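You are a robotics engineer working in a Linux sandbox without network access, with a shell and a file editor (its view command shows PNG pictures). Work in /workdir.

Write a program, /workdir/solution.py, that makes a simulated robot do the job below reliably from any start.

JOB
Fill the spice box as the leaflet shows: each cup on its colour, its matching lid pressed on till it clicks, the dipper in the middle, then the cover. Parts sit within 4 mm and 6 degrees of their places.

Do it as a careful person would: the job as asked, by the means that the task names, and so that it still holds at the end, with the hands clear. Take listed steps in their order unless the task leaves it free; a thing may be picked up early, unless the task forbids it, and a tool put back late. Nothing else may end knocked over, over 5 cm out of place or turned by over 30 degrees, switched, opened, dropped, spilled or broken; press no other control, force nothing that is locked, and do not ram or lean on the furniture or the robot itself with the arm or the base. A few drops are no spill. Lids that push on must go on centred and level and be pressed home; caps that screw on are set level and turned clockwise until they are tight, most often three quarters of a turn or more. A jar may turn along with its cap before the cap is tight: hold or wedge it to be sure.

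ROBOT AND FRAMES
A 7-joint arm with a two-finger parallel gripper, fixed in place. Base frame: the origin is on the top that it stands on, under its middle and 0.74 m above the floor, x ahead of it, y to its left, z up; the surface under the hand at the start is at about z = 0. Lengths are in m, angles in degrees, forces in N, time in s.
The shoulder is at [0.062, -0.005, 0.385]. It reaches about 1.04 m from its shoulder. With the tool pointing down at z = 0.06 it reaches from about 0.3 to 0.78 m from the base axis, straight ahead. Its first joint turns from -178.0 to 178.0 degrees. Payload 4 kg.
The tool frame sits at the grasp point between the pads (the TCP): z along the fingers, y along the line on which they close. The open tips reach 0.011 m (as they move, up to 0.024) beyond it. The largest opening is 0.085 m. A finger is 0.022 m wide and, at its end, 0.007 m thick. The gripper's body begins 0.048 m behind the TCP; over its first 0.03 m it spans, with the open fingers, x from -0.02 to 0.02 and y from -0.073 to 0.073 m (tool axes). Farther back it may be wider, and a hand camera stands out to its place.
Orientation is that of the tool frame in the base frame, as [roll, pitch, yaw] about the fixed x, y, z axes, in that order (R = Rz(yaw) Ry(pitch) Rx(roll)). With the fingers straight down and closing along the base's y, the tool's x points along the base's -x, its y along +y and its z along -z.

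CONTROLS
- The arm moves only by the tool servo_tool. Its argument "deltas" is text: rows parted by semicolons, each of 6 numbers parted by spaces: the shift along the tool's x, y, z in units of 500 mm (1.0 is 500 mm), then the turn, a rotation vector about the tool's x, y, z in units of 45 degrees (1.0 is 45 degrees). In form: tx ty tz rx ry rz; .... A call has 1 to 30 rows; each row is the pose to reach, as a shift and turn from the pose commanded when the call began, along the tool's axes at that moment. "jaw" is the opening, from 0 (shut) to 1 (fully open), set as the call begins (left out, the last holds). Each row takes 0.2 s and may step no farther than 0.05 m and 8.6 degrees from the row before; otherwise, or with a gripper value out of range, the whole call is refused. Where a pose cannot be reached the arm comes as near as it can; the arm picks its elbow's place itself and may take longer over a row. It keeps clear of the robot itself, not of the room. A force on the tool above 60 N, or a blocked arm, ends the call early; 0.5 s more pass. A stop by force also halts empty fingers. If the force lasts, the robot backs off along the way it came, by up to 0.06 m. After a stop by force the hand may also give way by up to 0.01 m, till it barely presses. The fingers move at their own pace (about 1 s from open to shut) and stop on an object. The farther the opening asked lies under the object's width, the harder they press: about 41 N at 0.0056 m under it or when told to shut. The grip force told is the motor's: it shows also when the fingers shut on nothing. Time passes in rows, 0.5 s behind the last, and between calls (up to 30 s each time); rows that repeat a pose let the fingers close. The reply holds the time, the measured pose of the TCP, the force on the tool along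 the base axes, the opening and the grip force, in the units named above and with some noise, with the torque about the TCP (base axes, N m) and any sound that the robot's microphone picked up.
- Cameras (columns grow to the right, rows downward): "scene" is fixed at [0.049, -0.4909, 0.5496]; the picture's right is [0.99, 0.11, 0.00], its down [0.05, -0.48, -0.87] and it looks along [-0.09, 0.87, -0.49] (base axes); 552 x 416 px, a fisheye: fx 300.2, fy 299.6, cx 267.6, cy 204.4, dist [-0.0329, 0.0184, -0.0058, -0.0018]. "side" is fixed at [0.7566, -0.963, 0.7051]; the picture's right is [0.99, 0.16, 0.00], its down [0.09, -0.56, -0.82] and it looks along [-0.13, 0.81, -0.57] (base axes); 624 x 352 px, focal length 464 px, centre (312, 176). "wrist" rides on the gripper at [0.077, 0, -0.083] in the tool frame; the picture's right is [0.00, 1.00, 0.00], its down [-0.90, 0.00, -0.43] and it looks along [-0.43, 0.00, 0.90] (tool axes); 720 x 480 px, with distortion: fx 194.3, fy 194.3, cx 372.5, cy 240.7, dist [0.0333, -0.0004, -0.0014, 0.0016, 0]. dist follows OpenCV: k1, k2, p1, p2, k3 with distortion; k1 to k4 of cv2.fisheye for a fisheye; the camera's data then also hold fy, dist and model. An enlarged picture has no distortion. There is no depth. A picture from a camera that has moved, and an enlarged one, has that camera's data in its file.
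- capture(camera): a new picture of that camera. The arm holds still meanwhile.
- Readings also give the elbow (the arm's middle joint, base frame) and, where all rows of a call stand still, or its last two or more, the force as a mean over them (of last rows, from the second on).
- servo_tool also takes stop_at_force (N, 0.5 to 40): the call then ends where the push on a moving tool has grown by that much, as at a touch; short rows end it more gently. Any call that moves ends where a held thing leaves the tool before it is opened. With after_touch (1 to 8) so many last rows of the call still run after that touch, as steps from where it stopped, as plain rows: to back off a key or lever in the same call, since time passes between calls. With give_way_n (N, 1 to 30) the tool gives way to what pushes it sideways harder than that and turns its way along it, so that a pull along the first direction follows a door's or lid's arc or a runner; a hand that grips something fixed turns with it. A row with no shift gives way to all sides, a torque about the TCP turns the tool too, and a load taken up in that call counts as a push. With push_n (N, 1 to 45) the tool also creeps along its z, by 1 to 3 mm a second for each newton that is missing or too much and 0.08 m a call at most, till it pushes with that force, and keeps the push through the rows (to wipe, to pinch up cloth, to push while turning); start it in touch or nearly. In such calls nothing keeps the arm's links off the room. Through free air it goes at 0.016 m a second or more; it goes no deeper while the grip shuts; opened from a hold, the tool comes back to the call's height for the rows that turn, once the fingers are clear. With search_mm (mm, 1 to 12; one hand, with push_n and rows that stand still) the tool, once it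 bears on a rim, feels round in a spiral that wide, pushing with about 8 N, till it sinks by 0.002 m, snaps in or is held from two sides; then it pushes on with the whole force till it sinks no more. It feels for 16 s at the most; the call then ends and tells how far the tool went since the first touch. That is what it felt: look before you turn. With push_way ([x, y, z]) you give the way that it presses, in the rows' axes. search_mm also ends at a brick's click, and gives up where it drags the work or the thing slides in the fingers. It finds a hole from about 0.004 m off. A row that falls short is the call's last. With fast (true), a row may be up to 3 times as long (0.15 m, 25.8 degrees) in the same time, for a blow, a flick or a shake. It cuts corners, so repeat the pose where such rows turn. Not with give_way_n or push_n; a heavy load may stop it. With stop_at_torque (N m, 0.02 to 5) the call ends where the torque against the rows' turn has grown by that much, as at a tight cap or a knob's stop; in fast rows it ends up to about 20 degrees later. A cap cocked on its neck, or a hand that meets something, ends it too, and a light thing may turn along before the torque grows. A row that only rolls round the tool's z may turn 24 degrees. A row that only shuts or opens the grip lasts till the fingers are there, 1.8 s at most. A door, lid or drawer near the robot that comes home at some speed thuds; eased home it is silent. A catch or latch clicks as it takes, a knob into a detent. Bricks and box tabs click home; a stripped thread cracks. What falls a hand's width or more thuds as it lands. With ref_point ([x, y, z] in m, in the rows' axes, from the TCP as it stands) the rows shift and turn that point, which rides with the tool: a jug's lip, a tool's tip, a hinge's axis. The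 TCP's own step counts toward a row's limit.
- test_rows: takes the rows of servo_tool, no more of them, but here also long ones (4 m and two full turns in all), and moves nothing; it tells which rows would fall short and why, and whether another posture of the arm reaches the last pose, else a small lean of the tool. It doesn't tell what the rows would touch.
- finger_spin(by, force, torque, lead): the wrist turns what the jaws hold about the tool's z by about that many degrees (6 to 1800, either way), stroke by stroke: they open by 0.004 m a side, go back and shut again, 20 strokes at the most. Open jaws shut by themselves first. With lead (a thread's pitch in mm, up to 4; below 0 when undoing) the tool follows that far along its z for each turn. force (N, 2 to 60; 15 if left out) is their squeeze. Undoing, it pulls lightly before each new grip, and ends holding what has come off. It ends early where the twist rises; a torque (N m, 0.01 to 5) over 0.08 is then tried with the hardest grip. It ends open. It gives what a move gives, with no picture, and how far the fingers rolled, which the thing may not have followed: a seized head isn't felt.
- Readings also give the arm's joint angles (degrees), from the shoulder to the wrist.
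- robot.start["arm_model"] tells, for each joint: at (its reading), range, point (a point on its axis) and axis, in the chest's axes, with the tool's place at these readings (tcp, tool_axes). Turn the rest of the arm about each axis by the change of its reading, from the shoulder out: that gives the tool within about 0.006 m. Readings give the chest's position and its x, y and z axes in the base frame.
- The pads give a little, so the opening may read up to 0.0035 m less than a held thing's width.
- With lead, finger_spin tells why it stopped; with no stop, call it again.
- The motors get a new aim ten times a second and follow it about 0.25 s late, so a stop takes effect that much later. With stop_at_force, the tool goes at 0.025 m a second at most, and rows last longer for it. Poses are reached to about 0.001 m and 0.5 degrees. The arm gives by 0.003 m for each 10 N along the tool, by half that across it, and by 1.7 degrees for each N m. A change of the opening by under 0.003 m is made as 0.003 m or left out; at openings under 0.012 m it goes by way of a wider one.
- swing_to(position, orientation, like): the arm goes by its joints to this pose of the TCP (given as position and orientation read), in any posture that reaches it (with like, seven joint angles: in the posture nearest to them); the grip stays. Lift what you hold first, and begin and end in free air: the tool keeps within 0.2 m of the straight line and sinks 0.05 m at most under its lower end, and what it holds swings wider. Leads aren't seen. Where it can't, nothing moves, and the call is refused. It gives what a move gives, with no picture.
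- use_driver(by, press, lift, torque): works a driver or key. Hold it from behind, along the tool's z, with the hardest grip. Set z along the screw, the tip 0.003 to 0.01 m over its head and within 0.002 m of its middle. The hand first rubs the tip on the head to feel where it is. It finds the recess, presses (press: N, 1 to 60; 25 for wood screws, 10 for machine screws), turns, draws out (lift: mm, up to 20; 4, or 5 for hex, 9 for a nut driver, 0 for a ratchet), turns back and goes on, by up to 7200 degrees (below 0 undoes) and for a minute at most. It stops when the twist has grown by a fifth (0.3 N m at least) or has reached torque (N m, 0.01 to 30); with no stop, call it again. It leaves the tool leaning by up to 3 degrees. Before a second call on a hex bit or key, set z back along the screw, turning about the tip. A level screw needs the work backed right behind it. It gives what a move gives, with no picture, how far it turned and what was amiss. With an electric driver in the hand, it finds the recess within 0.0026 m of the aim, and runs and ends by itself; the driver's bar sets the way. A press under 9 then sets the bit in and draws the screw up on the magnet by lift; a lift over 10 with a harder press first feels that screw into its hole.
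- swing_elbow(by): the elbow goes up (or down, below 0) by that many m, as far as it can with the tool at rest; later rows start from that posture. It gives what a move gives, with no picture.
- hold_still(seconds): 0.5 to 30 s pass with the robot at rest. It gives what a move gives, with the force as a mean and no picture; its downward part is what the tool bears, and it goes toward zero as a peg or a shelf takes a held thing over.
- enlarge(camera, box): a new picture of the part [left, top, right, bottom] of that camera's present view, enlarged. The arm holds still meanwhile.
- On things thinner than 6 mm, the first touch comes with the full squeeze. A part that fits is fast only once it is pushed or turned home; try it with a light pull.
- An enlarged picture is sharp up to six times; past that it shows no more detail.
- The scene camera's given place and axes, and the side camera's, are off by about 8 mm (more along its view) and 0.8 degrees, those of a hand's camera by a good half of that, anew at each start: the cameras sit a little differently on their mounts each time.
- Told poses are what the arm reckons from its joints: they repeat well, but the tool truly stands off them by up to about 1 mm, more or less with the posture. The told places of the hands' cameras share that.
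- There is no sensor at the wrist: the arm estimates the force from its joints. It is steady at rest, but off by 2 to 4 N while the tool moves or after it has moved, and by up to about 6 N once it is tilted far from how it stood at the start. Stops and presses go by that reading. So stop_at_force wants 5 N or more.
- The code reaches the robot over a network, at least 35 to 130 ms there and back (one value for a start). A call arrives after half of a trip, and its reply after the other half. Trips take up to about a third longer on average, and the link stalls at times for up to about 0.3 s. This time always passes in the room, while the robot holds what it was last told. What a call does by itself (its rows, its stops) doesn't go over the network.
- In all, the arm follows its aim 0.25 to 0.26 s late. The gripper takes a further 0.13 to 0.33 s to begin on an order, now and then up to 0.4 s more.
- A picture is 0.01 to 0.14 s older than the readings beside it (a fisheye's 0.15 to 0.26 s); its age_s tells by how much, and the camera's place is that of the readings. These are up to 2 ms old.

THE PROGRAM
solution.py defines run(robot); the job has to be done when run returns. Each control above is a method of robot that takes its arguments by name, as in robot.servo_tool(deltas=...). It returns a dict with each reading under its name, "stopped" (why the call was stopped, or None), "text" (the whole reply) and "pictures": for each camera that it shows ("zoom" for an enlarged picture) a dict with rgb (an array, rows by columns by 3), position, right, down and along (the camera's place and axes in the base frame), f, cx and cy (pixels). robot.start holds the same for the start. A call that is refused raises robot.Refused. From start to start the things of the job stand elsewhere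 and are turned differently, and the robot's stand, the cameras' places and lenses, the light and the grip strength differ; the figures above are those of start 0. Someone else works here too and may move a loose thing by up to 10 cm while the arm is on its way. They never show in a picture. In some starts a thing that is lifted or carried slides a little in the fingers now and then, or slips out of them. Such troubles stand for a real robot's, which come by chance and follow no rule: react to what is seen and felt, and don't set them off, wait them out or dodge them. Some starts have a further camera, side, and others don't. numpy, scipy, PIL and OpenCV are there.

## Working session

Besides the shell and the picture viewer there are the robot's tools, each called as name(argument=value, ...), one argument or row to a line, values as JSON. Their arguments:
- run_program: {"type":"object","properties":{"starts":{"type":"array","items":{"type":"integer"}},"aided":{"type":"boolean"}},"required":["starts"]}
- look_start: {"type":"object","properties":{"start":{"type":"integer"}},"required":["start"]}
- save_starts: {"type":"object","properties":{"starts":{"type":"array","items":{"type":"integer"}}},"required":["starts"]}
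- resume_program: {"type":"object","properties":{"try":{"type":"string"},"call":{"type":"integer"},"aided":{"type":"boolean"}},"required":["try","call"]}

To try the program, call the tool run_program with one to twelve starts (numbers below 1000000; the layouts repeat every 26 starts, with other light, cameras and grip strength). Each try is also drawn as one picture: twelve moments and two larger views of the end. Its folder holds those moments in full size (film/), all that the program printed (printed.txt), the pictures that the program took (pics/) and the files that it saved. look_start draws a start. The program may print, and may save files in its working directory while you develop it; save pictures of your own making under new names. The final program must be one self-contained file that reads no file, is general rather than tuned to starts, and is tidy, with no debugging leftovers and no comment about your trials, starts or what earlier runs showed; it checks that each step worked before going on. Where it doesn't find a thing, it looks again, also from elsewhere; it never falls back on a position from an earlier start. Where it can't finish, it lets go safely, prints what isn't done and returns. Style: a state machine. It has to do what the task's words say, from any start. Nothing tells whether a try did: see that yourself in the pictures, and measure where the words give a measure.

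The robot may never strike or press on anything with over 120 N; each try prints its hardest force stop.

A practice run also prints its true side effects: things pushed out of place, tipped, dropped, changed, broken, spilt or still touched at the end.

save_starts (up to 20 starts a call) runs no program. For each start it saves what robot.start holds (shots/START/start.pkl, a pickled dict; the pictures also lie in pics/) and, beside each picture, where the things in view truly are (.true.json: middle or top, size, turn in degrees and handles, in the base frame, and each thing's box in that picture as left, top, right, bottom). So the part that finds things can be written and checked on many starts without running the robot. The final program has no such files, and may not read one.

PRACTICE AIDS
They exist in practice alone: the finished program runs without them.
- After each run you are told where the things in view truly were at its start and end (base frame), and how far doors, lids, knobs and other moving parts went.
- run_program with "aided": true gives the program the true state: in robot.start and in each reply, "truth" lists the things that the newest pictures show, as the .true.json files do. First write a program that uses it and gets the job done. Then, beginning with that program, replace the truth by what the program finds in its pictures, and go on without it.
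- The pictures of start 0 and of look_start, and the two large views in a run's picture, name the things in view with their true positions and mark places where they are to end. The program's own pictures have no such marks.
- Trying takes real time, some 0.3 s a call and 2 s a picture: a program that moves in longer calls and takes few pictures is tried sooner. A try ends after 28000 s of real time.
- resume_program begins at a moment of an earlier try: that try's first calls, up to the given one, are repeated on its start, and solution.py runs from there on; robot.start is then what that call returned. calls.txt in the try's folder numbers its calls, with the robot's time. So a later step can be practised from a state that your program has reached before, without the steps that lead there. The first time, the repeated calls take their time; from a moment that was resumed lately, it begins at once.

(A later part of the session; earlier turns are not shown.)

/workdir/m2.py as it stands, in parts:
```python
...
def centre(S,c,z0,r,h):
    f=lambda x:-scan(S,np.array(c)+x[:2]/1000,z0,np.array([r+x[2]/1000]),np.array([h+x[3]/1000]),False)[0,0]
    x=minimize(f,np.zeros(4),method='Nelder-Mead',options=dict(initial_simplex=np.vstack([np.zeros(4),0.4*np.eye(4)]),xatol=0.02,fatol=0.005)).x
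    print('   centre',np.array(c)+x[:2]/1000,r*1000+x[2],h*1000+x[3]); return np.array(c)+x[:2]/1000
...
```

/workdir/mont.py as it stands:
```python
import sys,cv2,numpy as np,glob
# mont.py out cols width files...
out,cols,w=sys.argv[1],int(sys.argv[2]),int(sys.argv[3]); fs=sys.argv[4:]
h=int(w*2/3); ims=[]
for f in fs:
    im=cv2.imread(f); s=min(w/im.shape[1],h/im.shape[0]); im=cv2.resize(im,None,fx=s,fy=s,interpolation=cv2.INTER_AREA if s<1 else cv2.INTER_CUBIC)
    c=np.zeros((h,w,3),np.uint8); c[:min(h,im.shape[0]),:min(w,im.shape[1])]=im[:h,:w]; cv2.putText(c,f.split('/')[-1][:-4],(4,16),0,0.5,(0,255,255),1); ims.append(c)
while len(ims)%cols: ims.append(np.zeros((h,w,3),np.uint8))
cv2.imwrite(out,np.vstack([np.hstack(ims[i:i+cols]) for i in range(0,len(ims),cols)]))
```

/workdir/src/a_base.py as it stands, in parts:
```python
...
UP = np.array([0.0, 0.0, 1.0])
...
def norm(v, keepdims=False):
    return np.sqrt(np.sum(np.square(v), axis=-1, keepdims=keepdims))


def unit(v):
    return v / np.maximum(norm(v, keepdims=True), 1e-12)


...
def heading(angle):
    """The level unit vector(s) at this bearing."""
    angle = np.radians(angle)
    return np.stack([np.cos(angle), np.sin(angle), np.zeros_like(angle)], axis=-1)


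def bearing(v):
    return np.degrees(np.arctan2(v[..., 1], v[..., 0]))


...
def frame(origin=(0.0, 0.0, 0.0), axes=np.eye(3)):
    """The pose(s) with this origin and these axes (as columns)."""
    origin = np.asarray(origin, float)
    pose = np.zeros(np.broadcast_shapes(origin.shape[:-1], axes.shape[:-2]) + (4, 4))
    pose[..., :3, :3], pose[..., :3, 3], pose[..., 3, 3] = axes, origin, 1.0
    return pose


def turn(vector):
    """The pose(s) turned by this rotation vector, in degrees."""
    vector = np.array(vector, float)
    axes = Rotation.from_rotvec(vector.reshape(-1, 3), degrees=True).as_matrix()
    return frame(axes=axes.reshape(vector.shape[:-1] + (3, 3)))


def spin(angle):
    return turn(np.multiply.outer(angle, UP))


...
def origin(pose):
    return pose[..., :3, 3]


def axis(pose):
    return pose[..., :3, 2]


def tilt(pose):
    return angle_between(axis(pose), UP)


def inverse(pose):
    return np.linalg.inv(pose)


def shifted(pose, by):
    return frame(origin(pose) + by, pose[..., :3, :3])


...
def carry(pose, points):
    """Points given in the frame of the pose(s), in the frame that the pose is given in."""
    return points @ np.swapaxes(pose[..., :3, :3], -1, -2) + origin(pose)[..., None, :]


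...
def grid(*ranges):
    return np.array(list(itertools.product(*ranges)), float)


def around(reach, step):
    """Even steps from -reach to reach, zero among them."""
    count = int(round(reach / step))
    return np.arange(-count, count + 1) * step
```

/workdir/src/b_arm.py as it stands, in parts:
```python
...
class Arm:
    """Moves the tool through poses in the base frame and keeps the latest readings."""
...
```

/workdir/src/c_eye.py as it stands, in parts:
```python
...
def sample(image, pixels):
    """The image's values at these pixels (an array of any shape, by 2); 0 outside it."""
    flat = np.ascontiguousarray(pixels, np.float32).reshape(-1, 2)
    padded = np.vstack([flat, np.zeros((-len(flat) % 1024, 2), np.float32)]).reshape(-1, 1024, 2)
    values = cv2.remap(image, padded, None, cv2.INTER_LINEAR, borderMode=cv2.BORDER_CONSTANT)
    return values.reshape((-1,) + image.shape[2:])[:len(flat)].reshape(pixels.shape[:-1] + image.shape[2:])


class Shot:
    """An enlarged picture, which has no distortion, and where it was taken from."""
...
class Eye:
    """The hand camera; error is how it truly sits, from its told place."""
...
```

```bash
cd /workdir; cp runs/008_start0/survey.pkl data/s0.pkl; cp runs/008_start19/survey.pkl data/s19.pkl; cd runs/008_start19/pics; python3 -c "
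import cv2,glob
print(cv2.imread(sorted(glob.glob('*zoom.png'))[0]).shape)"; python3 /workdir/mont.py /workdir/v/a.png 6 320 *zoom.png ../../008_start0/pics/*zoom.png
```

```text
(482, 720, 3)
```

View /workdir/v/a.png

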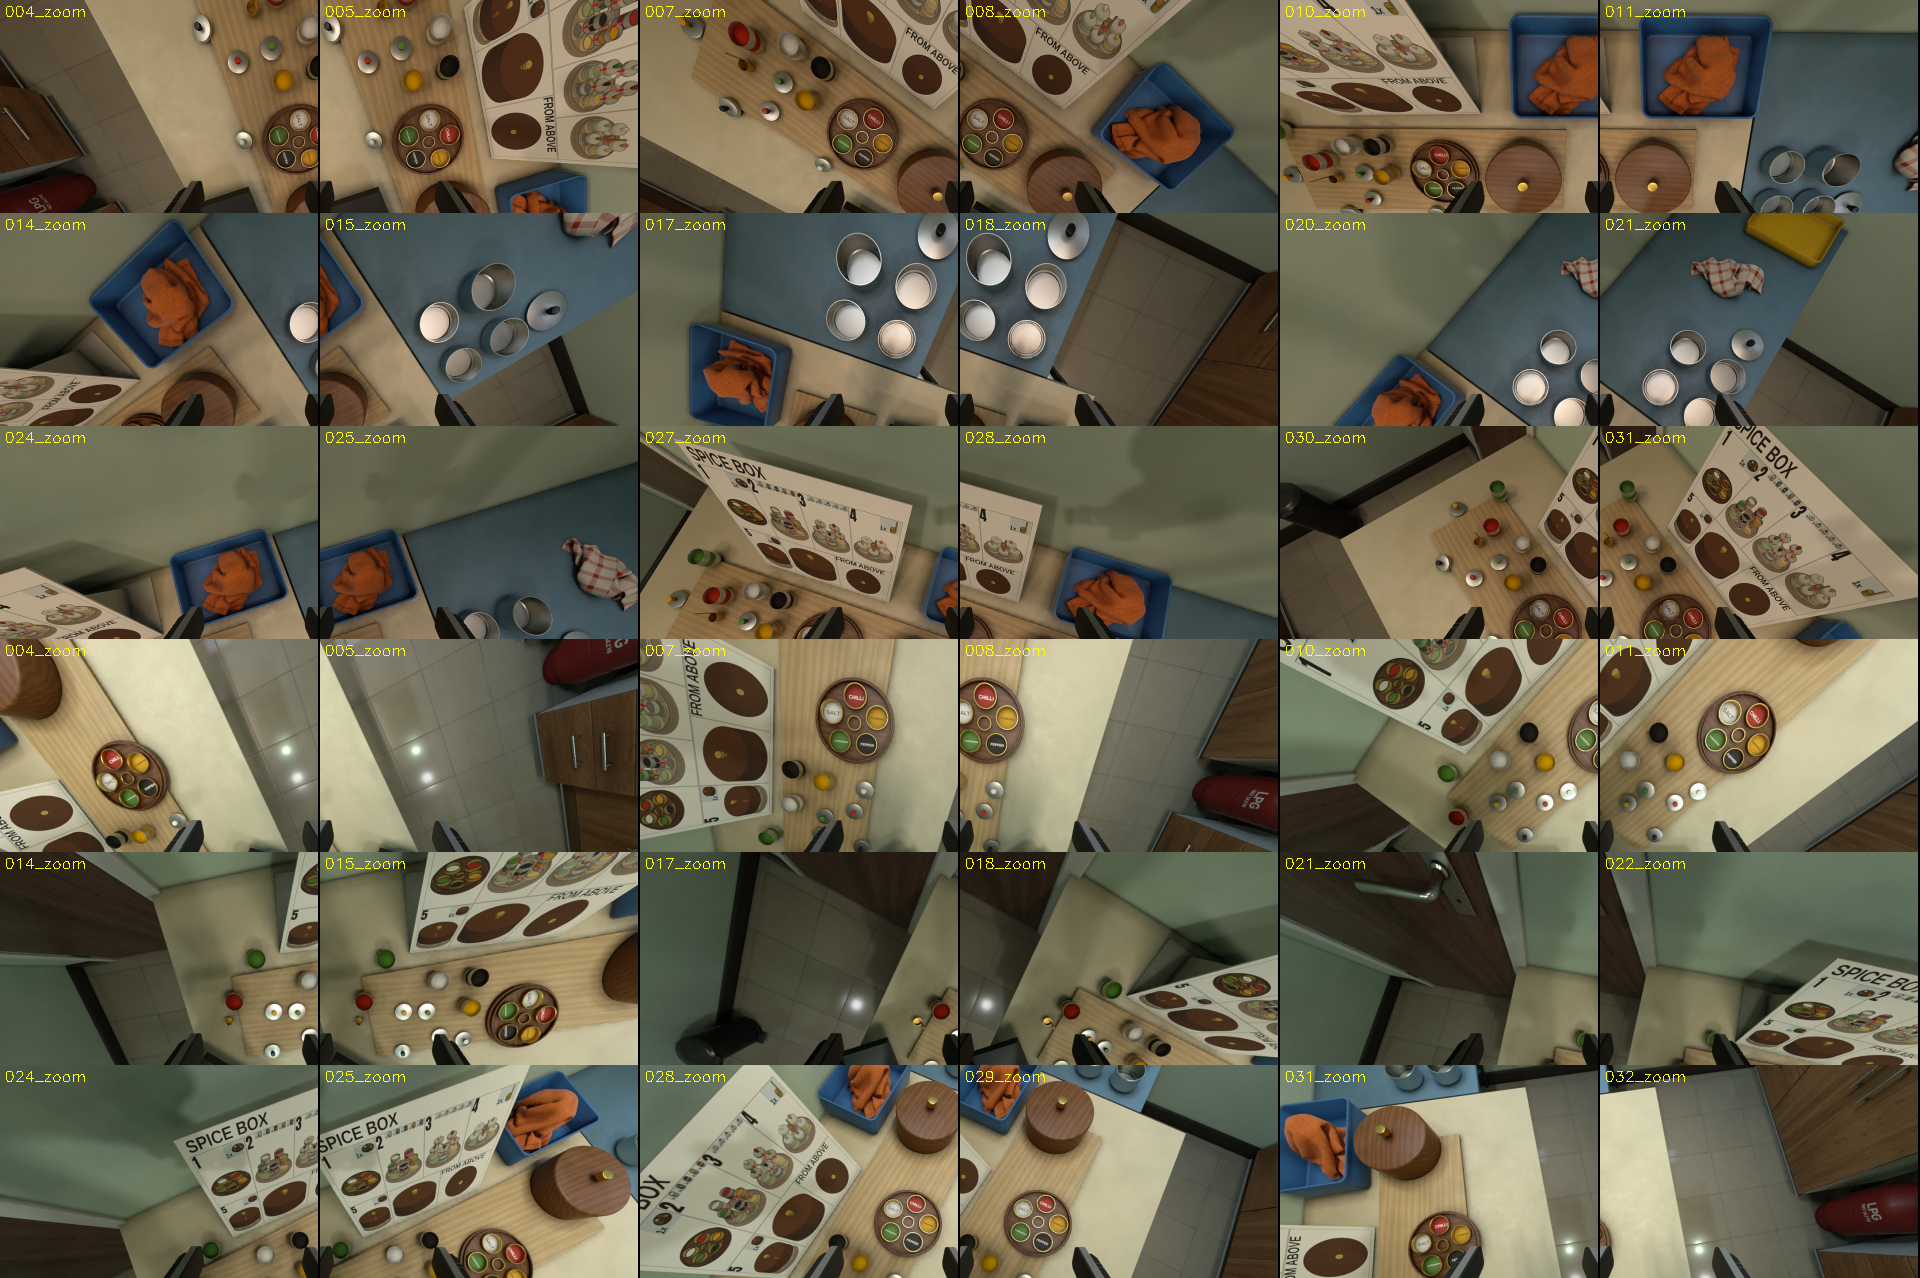

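```bash
cd /workdir; cat > src/d_shape.py <<'E'
# ---------------------------------------------------------------------------------------------
# The things' shapes, and fitting them to pictures
# ---------------------------------------------------------------------------------------------

BOARD_TOP, BOARD_HALF = 0.012, np.array([0.43, 0.14])
BOX_FLOOR, SEAT_CIRCLE = 0.012, 0.062
SEAT_BEARINGS = np.array([18.0, 90.0, 162.0, 234.0, 306.0])
LID_ON_CUP = 0.035                # the height of a clicked lid's foot above the cup's
CREASE, PAINT, OUTLINE, INSIDE = range(4)


def circle(radius, height, rule, count, faces=1.0, at=(0.0, 0.0)):
    """Edge points as rows: place, direction, the normals of the two faces that meet there, rule.

    The rule tells when the edge shows: a crease when either face does, paint when the wall does,
    an outline when only one face does, and an edge inside a cup when one can look in.
    """
    out = heading(np.arange(count) * 360.0 / count)
    return np.column_stack([radius * out + [*at, height], np.cross(UP, out), out,
                            np.tile(faces * UP, (count, 1)), np.full(count, rule)])


def line(start, end, first, second, rule, count):
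    places = np.linspace(start, end, count)
    rest = [*unit(np.subtract(end, start)), *first, *second, rule]
    return np.column_stack([places, np.tile(rest, (count, 1))])


def ramp(value):
    return np.clip(value / 0.1, 0.0, 1.0)


@dataclass(eq=False)
class Shape:
    edges: np.ndarray
    walls: np.ndarray             # (radius, height) of points on the outline of its round walls
    solids: list                  # cylinders that fill it: (radius, foot, top, shift along x)
    hub: float                    # the height of its plainest circle
    radius: float                 # of a ball round the hub that holds it
    round: bool = True            # whether a turn about its axis leaves it the same

    @cached_property
    def skin(self):
        """Points on the rims of its solids."""
        return np.array([r * heading(a) + [x, 0.0, z] for r, foot, top, x in self.solids
                         for z in (foot, top) for a in np.arange(0, 360, 10 if r > 0.05 else 30)])

    def middle(self, pose):
        return origin(pose) + self.hub * axis(pose)

    def outline(self, poses, eye, thin=1):
        """The edge points, their directions and how well they show from the eye, in own frames."""
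        eye = np.einsum('nji,nj->ni', poses[:, :3, :3], eye - origin(poses)).astype(np.float32)
        edges, walls = self.edges[::thin].astype(np.float32), self.walls[::thin].astype(np.float32)
        places, first, second, rule = edges[:, :3], edges[:, 6:9], edges[:, 9:12], edges[:, 12]
        away = norm(eye, keepdims=True)
        a = (eye @ first.T - np.sum(places * first, 1)) / away
        b = (eye @ second.T - np.sum(places * second, 1)) / away
        shows = np.select([rule == CREASE, rule == PAINT, rule == OUTLINE],
                          [ramp(np.maximum(a, b)), ramp(a - 0.05), ramp(0.12 - a * np.sign(b))],
                          ramp(0.05 - a) * ramp(b - 0.45))
        aside = norm(eye[:, :2], keepdims=True)
        grazing = np.arccos(np.minimum(walls[:, 0] / np.maximum(aside, 1e-6), 1.0))
        angle = np.arctan2(eye[:, 1:2], eye[:, :1]) + grazing * walls[:, 2]
        sides = np.stack([walls[:, 0] * np.cos(angle), walls[:, 0] * np.sin(angle), walls[:, 1] + 0 * angle], -1)
        return (np.concatenate([np.broadcast_to(places, (len(eye),) + places.shape), sides], 1),
                np.vstack([edges[:, 3:6], np.tile(UP.astype(np.float32), (len(walls), 1))]),
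                np.hstack([shows, ramp((aside - walls[:, 0]) / away - 0.25)]))

    def project(self, poses, shot, thin=1):
        """Its edge points in the picture: pixels, unit normals and weights."""
        camera = shot.pose
        places, directions, shows = self.outline(poses, origin(camera), thin)
        into = (inverse(camera) @ poses).astype(np.float32)
        seen, along = carry(into, places), directions @ np.swapaxes(into[:, :3, :3], 1, 2)
        flat = seen[..., :2] / np.maximum(seen[..., 2:], 1e-3)
        along = along[..., :2] - flat * along[..., 2:]
        pixels = flat * shot.f + shot.centre.astype(np.float32)
        length = norm(along)
        normals = along[..., ::-1] * np.float32([1, -1]) / np.maximum(length, 1e-6)[..., None]
        return pixels, normals, shows * np.minimum(length, 1.0)


def wall(radius, foot, top, count):
    return [(radius, height, side) for side in (-1, 1) for height in np.linspace(foot, top, count)]


def handle_edges():
    edges = [line((0.013, y * 0.004, 0.06), (0.013, -y * 0.004, 0.06), (y, 0, 0), UP, OUTLINE, 5) for y in (-1, 1)]
    for x, y in itertools.product((-1, 1), repeat=2):
        place = (0.013 + 0.001 * x, 0.0048 * y)
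        edges.append(line((*place, 0.022), (*place, 0.057), (x, 0, 0), (0, y, 0), OUTLINE, 13))
    return edges


CUP = Shape(np.vstack([circle(0.0246, 0.0417, CREASE, 72), circle(0.0243, 0.0317, INSIDE, 30),
                       circle(0.0252, 0.0277, PAINT, 48), circle(0.0252, 0.0148, PAINT, 48),
                       circle(0.025, 0.0008, CREASE, 30, -1)]),
            np.array(wall(0.025, 0.005, 0.038, 9)), [(0.025, 0.0, 0.042, 0.0)], hub=0.04, radius=0.045)
LID = Shape(np.vstack([circle(0.0264, 0.0084, CREASE, 90), circle(0.0277, 0.0, CREASE, 30, -1),
                       circle(0.0078, 0.0236, OUTLINE, 36), circle(0.008, 0.0163, OUTLINE, 24, -1)]),
            np.array(wall(0.008, 0.018, 0.022, 3)), [(0.028, 0.0, 0.0095, 0.0), (0.008, 0.0095, 0.026, 0.0)],
            hub=0.009, radius=0.034)
DIPPER = Shape(np.vstack([circle(0.014, 0.017, CREASE, 42), circle(0.0127, 0.017, INSIDE, 12),
                          circle(0.0137, 0.0005, CREASE, 30, -1), *handle_edges()]),
               np.array(wall(0.014, 0.002, 0.015, 6)), [(0.014, 0.0, 0.017, 0.0), (0.005, 0.017, 0.06, 0.013)],
               hub=0.012, radius=0.052, round=False)
COVER = Shape(np.vstack([circle(0.1066, 0.0688, OUTLINE, 120), circle(0.107, 0.0, PAINT, 60),
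                         circle(0.0125, 0.0985, CREASE, 36), circle(0.013, 0.085, PAINT, 18)]),
              np.array(wall(0.107, 0.01, 0.06, 6)), [(0.108, 0.0, 0.072, 0.0), (0.013, 0.072, 0.099, 0.0)],
              hub=0.07, radius=0.125)
BOX = Shape(np.vstack([circle(0.0285, 0.0238, CREASE, 42, at=SEAT_CIRCLE * heading(b)[:2]) for b in SEAT_BEARINGS]
                      + [circle(0.0172, 0.0205, CREASE, 30), circle(0.0978, 0.0225, CREASE, 60),
                         circle(0.107, 0.0, PAINT, 60), circle(0.107, 0.0115, OUTLINE, 60)]),
            np.zeros((0, 3)), [(0.107, 0.0, 0.024, 0.0)], hub=0.02, radius=0.11, round=False)


def match(shape, poses, shots, blur):
    """For each pose, how well the shape's edges lie on those of the pictures, give or take blur."""
    total, weight = np.zeros(len(poses)), np.zeros(len(poses))
    for shot in shots:
        edge_field = shot.edge_field(blur * shot.scale(shape.middle(poses[0])))
        for part in np.array_split(np.arange(len(poses)), len(poses) // 1500 + 1):
            pixels, normals, shows = shape.project(poses[part], shot, thin=3 if blur > 0.001 else 2)
            found, (x, y) = sample(edge_field, pixels), np.moveaxis(normals, -1, 0)
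            total[part] += np.sum(shows * (found[..., 0] * (x * x - y * y) + found[..., 1] * 2 * x * y), 1)
            weight[part] += np.sum(shows * (0.3 + 0.7 * sample(shot.clear, pixels)), 1)
    return total / (weight + 5.0)


def nudged(shape, pose, steps):
    """The pose(s) shifted and turned about the shape's hub, by steps of six numbers in base axes."""
    axes = (turn(steps[..., 3:]) @ pose)[..., :3, :3]
    return frame(shape.middle(pose) + steps[..., :3] - shape.hub * axes[..., 2], axes)


def search(shape, seeds, shots, freedom, blur, keep=12):
    """Breed the best of the seeds toward a better match. Each row of freedom is one way to vary."""
    chance, poses = np.random.default_rng(0), seeds
    for fine in (1.0, 1.0, 0.7, 0.5, 0.35):
        best = poses[np.argsort(-match(shape, poses, shots, blur * fine))[:keep]]
        steps = chance.normal(size=(len(best), 25, len(freedom))) @ freedom * 0.7 * fine
        poses = np.concatenate([best, nudged(shape, best[:, None], steps).reshape(-1, 4, 4)])
    return poses[np.argmax(match(shape, poses, shots, blur * 0.3))]


def find_edges(shape, pose, shot, reach):
    """Seek the picture's edge across each of the shape's, within reach: offsets, and their weights."""
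    pixels, normals, shows = (part[0] for part in shape.project(pose[None], shot))
    reach = max(reach * shot.scale(shape.middle(pose)), 1.5)
    across = np.linspace(-reach, reach, 21)
    probes = pixels[:, None] + across[:, None] * normals[:, None]
    aside = normals[:, None, ::-1] * [1, -1]
    slope, wrong = (norm(sample(shot.smooth, probes + way) - sample(shot.smooth, probes - way)) / 2
                    for way in (normals[:, None], aside))
    peak = (slope[:, 1:-1] >= slope[:, :-2]) & (slope[:, 1:-1] > slope[:, 2:])
    merit = peak * (np.sqrt(slope) * np.exp(-(across / reach) ** 2))[:, 1:-1]
    rows, best = np.arange(len(pixels)), merit.argmax(1) + 1
    before, here, after = (slope[rows, best + step] for step in (-1, 0, 1))
    offset = across[best] + (across[1] - across[0]) * np.clip(
        (after - before) / np.maximum(4 * here - 2 * before - 2 * after, 1e-6), -0.5, 0.5)
    sure = peak.any(1) * here ** 2 / (here ** 2 + 6 * wrong[rows, best] ** 2 + (0.6 * shot.faint) ** 2)
    return pixels + offset[:, None] * normals, normals, shows * (sample(shot.clear, pixels) > 0.99), sure


def refine(shape, pose, shots, freedom, reaches=(0.002, 0.0012, 0.0008, 0.0008)):
    """Draw the pose onto the pictures' edges. Gives the pose and the share of its edges borne out."""
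    for reach in reaches:
        trials = nudged(shape, pose, np.vstack([np.zeros(6), 0.1 * freedom]))
        misses, slopes, weights, borne, shown = [], [], [], 0.0, 0.0
        for shot in shots:
            found, normals, shows, sure = find_edges(shape, pose, shot, reach)
            scale = shot.scale(shape.middle(pose))
            miss = np.sum((shape.project(trials, shot)[0] - found) * normals, -1) / (0.4 + 0.0002 * scale)
            misses, slopes = misses + [miss[0]], slopes + [(miss[1:] - miss[0]).T / 0.1]
            weights.append(shows * sure)
            borne, shown = borne + np.sum(shows * sure * np.exp(-(miss[0] / 2.5) ** 2)), shown + shows.sum()
        miss, slope, weight = np.hstack(misses), np.vstack(slopes), np.hstack(weights)
        step = np.zeros(len(freedom))
        for _ in range(6):
            trust = slope.T * weight / (1 + (miss + slope @ step) ** 2)
            step = -np.linalg.solve(trust @ slope + np.eye(len(step)), trust @ miss)
        pose = nudged(shape, pose, step @ freedom)
    return pose, borne / (shown + 15.0)


def freedoms(shift=(1, 1, 1), turns=(1, 1, 1)):
    """Ways for a pose to vary, along and about the base axes, in steps of 2 mm and 5 degrees."""
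    ways = np.diag([*np.multiply(shift, 0.002), *np.multiply(turns, 5.0)])
    return ways[ways.any(1)]


E
cat > dev.py <<'E'
import numpy as np,cv2,pickle,glob,types,time,sys
def load(parts='abcdefgh'):
    src=''.join(open(f).read() for f in sorted(glob.glob('/workdir/src/*.py')) if f.split('/')[-1][0] in parts)
    open('/workdir/core.py','w').write(src)
    import importlib; sys.path.insert(0,'/workdir'); import core; return importlib.reload(core)
def draw(C,shot,items,crop=None,size=None):
    im=shot.rgb[...,::-1].copy(); k=1
    if crop is not None:
        c=shot.pixels(crop[0]); h=crop[1]*shot.scale(crop[0]); k=size/(2*h)
        M=np.array([[k,0,size/2-k*c[0]],[0,k,size/2-k*c[1]]]); im=cv2.warpAffine(im,M,(size,size),flags=cv2.INTER_CUBIC)
    else: M=np.array([[1,0,0],[0,1,0.]])
    for shape,pose,col in items:
        px,n,w=(a[0] for a in shape.project(pose[None],shot)); cl=C.sample(shot.clear,px)
        for p,ww,c in zip(px@M[:,:2].T+M[:,2],w,cl):
            if ww>0.3 and np.abs(p).max()<3000: cv2.circle(im,(int(p[0]*16),int(p[1]*16)),16,col if c>0.99 else (128,128,128),-1,cv2.LINE_AA,4)
    return im
def sheet(ims,cols,out):
    h=max(i.shape[0] for i in ims); w=max(i.shape[1] for i in ims); rows=(len(ims)+cols-1)//cols
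    S=np.zeros((rows*h,cols*w,3),np.uint8)
    for k,i in enumerate(ims): S[k//cols*h:k//cols*h+i.shape[0],k%cols*w:k%cols*w+i.shape[1]]=i
    cv2.imwrite(out,S)
def label(im,t): cv2.putText(im,t,(3,14),0,0.45,(0,0,0),3); cv2.putText(im,t,(3,14),0,0.45,(0,255,255),1); return im
def fake_eye(C,start):
    robot=types.SimpleNamespace(start=start); arm=C.Arm(robot); return C.Eye(arm)
E
cat > t1.py <<'E'
from dev import *
C=load('abcd'); np.set_printoptions(precision=4,suppress=True,legacy='1.25')
eye=fake_eye(C,pickle.load(open('shots/4/start.pkl','rb'))); m=np.load('m4.npy')
eye.error=C.shifted(C.turn(np.degrees(m[3:])),m[:3]); eye.calibrated=True
log=pickle.load(open('runs/006_start4/log.pkl','rb')); ims=[]
for name,shape,c,yaw in [('salt cup',C.CUP,[0.649,0.115],0),('chilli cup',C.CUP,[0.804,0.216],0),('yellow knobbed lid',C.LID,[0.647,0.223],0),('green knobbed lid',C.LID,[0.586,0.161],0),('brass dipper',C.DIPPER,[0.714,0.333],99),('spice box cover',C.COVER,[0.227,-0.204],0),('spice box',C.BOX,[0.406,-0.022],-135)]:
    S=[C.Shot(eye,r['pictures']['zoom'],0.085) for r in log if isinstance(r['what'],str) and r['what']==name]
    true=C.shifted(C.spin(yaw),[*c,0.012])
    for sub in [S]+[[s] for s in S[:3]]:
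        t=time.time()
        g=C.grid(C.around(0.009,0.003),C.around(0.009,0.003),[-0.004,0.004],[0],[0],[0])+[0.002,-0.001,0,3,-4,0]
        fr=C.freedoms(turns=(1,1,0 if shape.round else 1))
        p=C.search(shape,C.nudged(shape,true,g),sub,fr,0.002); t1=time.time()-t
        p,q=C.refine(shape,p,sub,fr)
        print(name,len(sub),((shape.middle(p)-shape.middle(true))*1000).round(1),'tilt %.1f yaw %.1f q %.2f  t %.2f %.2f'%(C.tilt(p),C.bearing(p[:3,0]),q,t1,time.time()-t-t1),round(sub[0].faint,1))
        if len(sub)>1: ims+=[draw(C,s,[(shape,p,(255,0,255))],(shape.middle(p),shape.radius*1.1),400) for s in S[:3][::2]]+([draw(C,S[1],[(shape,p,(255,0,255))],(shape.middle(p),shape.radius*1.1),400)] if shape is C.DIPPER else [])
sheet(ims,5,'v/a.png')
E
python3 t1.py
```

```text
salt cup 3 [-1.5 -0.6 -0.6] tilt 0.8 yaw 0.0 q 0.79  t 0.37 0.02 2.1
salt cup 1 [-1.4 -1.  -1.3] tilt 0.5 yaw -0.1 q 0.80  t 0.03 0.01 2.1
salt cup 1 [-2.2 -0.9 -1.7] tilt 0.5 yaw -0.0 q 0.79  t 0.03 0.01 2.2
salt cup 1 [-1.8  0.7 -8.2] tilt 2.0 yaw -0.2 q 0.63  t 0.02 0.01 2.1
chilli cup 3 [-1.1 -0.8 -0.6] tilt 1.1 yaw -0.1 q 0.79  t 0.29 0.02 2.0
chilli cup 1 [ 0.1 -0.8 -1.3] tilt 0.5 yaw 0.1 q 0.80  t 0.03 0.01 2.0
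chilli cup 1 [-0.9 -1.4 -1.7] tilt 0.5 yaw -0.2 q 0.83  t 0.03 0.01 2.1
chilli cup 1 [-7.5  5.2 -5.3] tilt 9.4 yaw -0.5 q 0.06  t 0.03 0.01 1.8
yellow knobbed lid 5 [-0.8 -0.4  0.1] tilt 0.2 yaw 0.1 q 0.76  t 0.50 0.03 2.0
yellow knobbed lid 1 [-0.6 -0.4 -1.5] tilt 0.5 yaw -0.1 q 0.81  t 0.04 0.01 2.0
yellow knobbed lid 1 [-1.4 -0.3 -1.5] tilt 0.7 yaw -0.2 q 0.83  t 0.04 0.01 2.0
yellow knobbed lid 1 [-1.   0.8 -1.7] tilt 0.1 yaw 0.0 q 0.75  t 0.02 0.01 2.0
green knobbed lid 3 [-0.8  0.  -0.1] tilt 0.2 yaw -0.0 q 0.86  t 0.25 0.01 2.0
green knobbed lid 1 [-1.2 -0.6 -1.6] tilt 0.2 yaw 0.0 q 0.82  t 0.02 0.01 2.0
green knobbed lid 1 [-1.2 -0.1 -0.6] tilt 0.2 yaw 0.0 q 0.82  t 0.02 0.01 2.1
green knobbed lid 1 [-0.8  0.1 -0.1] tilt 0.8 yaw -0.2 q 0.83  t 0.02 0.01 1.9
brass dipper 3 [-1.  -0.9  0.5] tilt 0.8 yaw 96.7 q 0.61  t 0.22 0.02 1.9
brass dipper 1 [ 5.5  5.1 -5.8] tilt 1.8 yaw 108.6 q 0.60  t 0.02 0.01 1.9
brass dipper 1 [ -0.2  -0.3 -11.3] tilt 2.8 yaw 98.5 q 0.56  t 0.02 0.01 2.0
brass dipper 1 [ 0.9 -0.9 -7.2] tilt 6.5 yaw 95.5 q 0.52  t 0.01 0.01 1.9
spice box cover 3 [-0.9  0.1 -0. ] tilt 0.3 yaw -0.1 q 0.85  t 0.18 0.02 2.5
spice box cover 1 [-2.9 -0.2 -2.3] tilt 0.5 yaw 0.0 q 0.63  t 0.02 0.01 2.5
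spice box cover 1 [-0.9 -0.1  0.1] tilt 0.4 yaw -0.1 q 0.81  t 0.02 0.01 2.3
spice box cover 1 [-1.2  0.1 -0.3] tilt 0.4 yaw -0.1 q 0.87  t 0.02 0.01 2.9
spice box 5 [-0.5 -0.8 -1.2] tilt 1.0 yaw -134.2 q 0.70  t 0.41 0.05 3.0
spice box 1 [-0.9  0.4 -0.8] tilt 0.3 yaw -134.8 q 0.73  t 0.04 0.01 3.0
spice box 1 [-1.5 -0.8 -2.8] tilt 2.2 yaw -135.7 q 0.63  t 0.03 0.01 2.8
spice box 1 [-1.7 -0.7 -6. ] tilt 2.0 yaw -134.8 q 0.70  t 0.04 0.01 3.5
```

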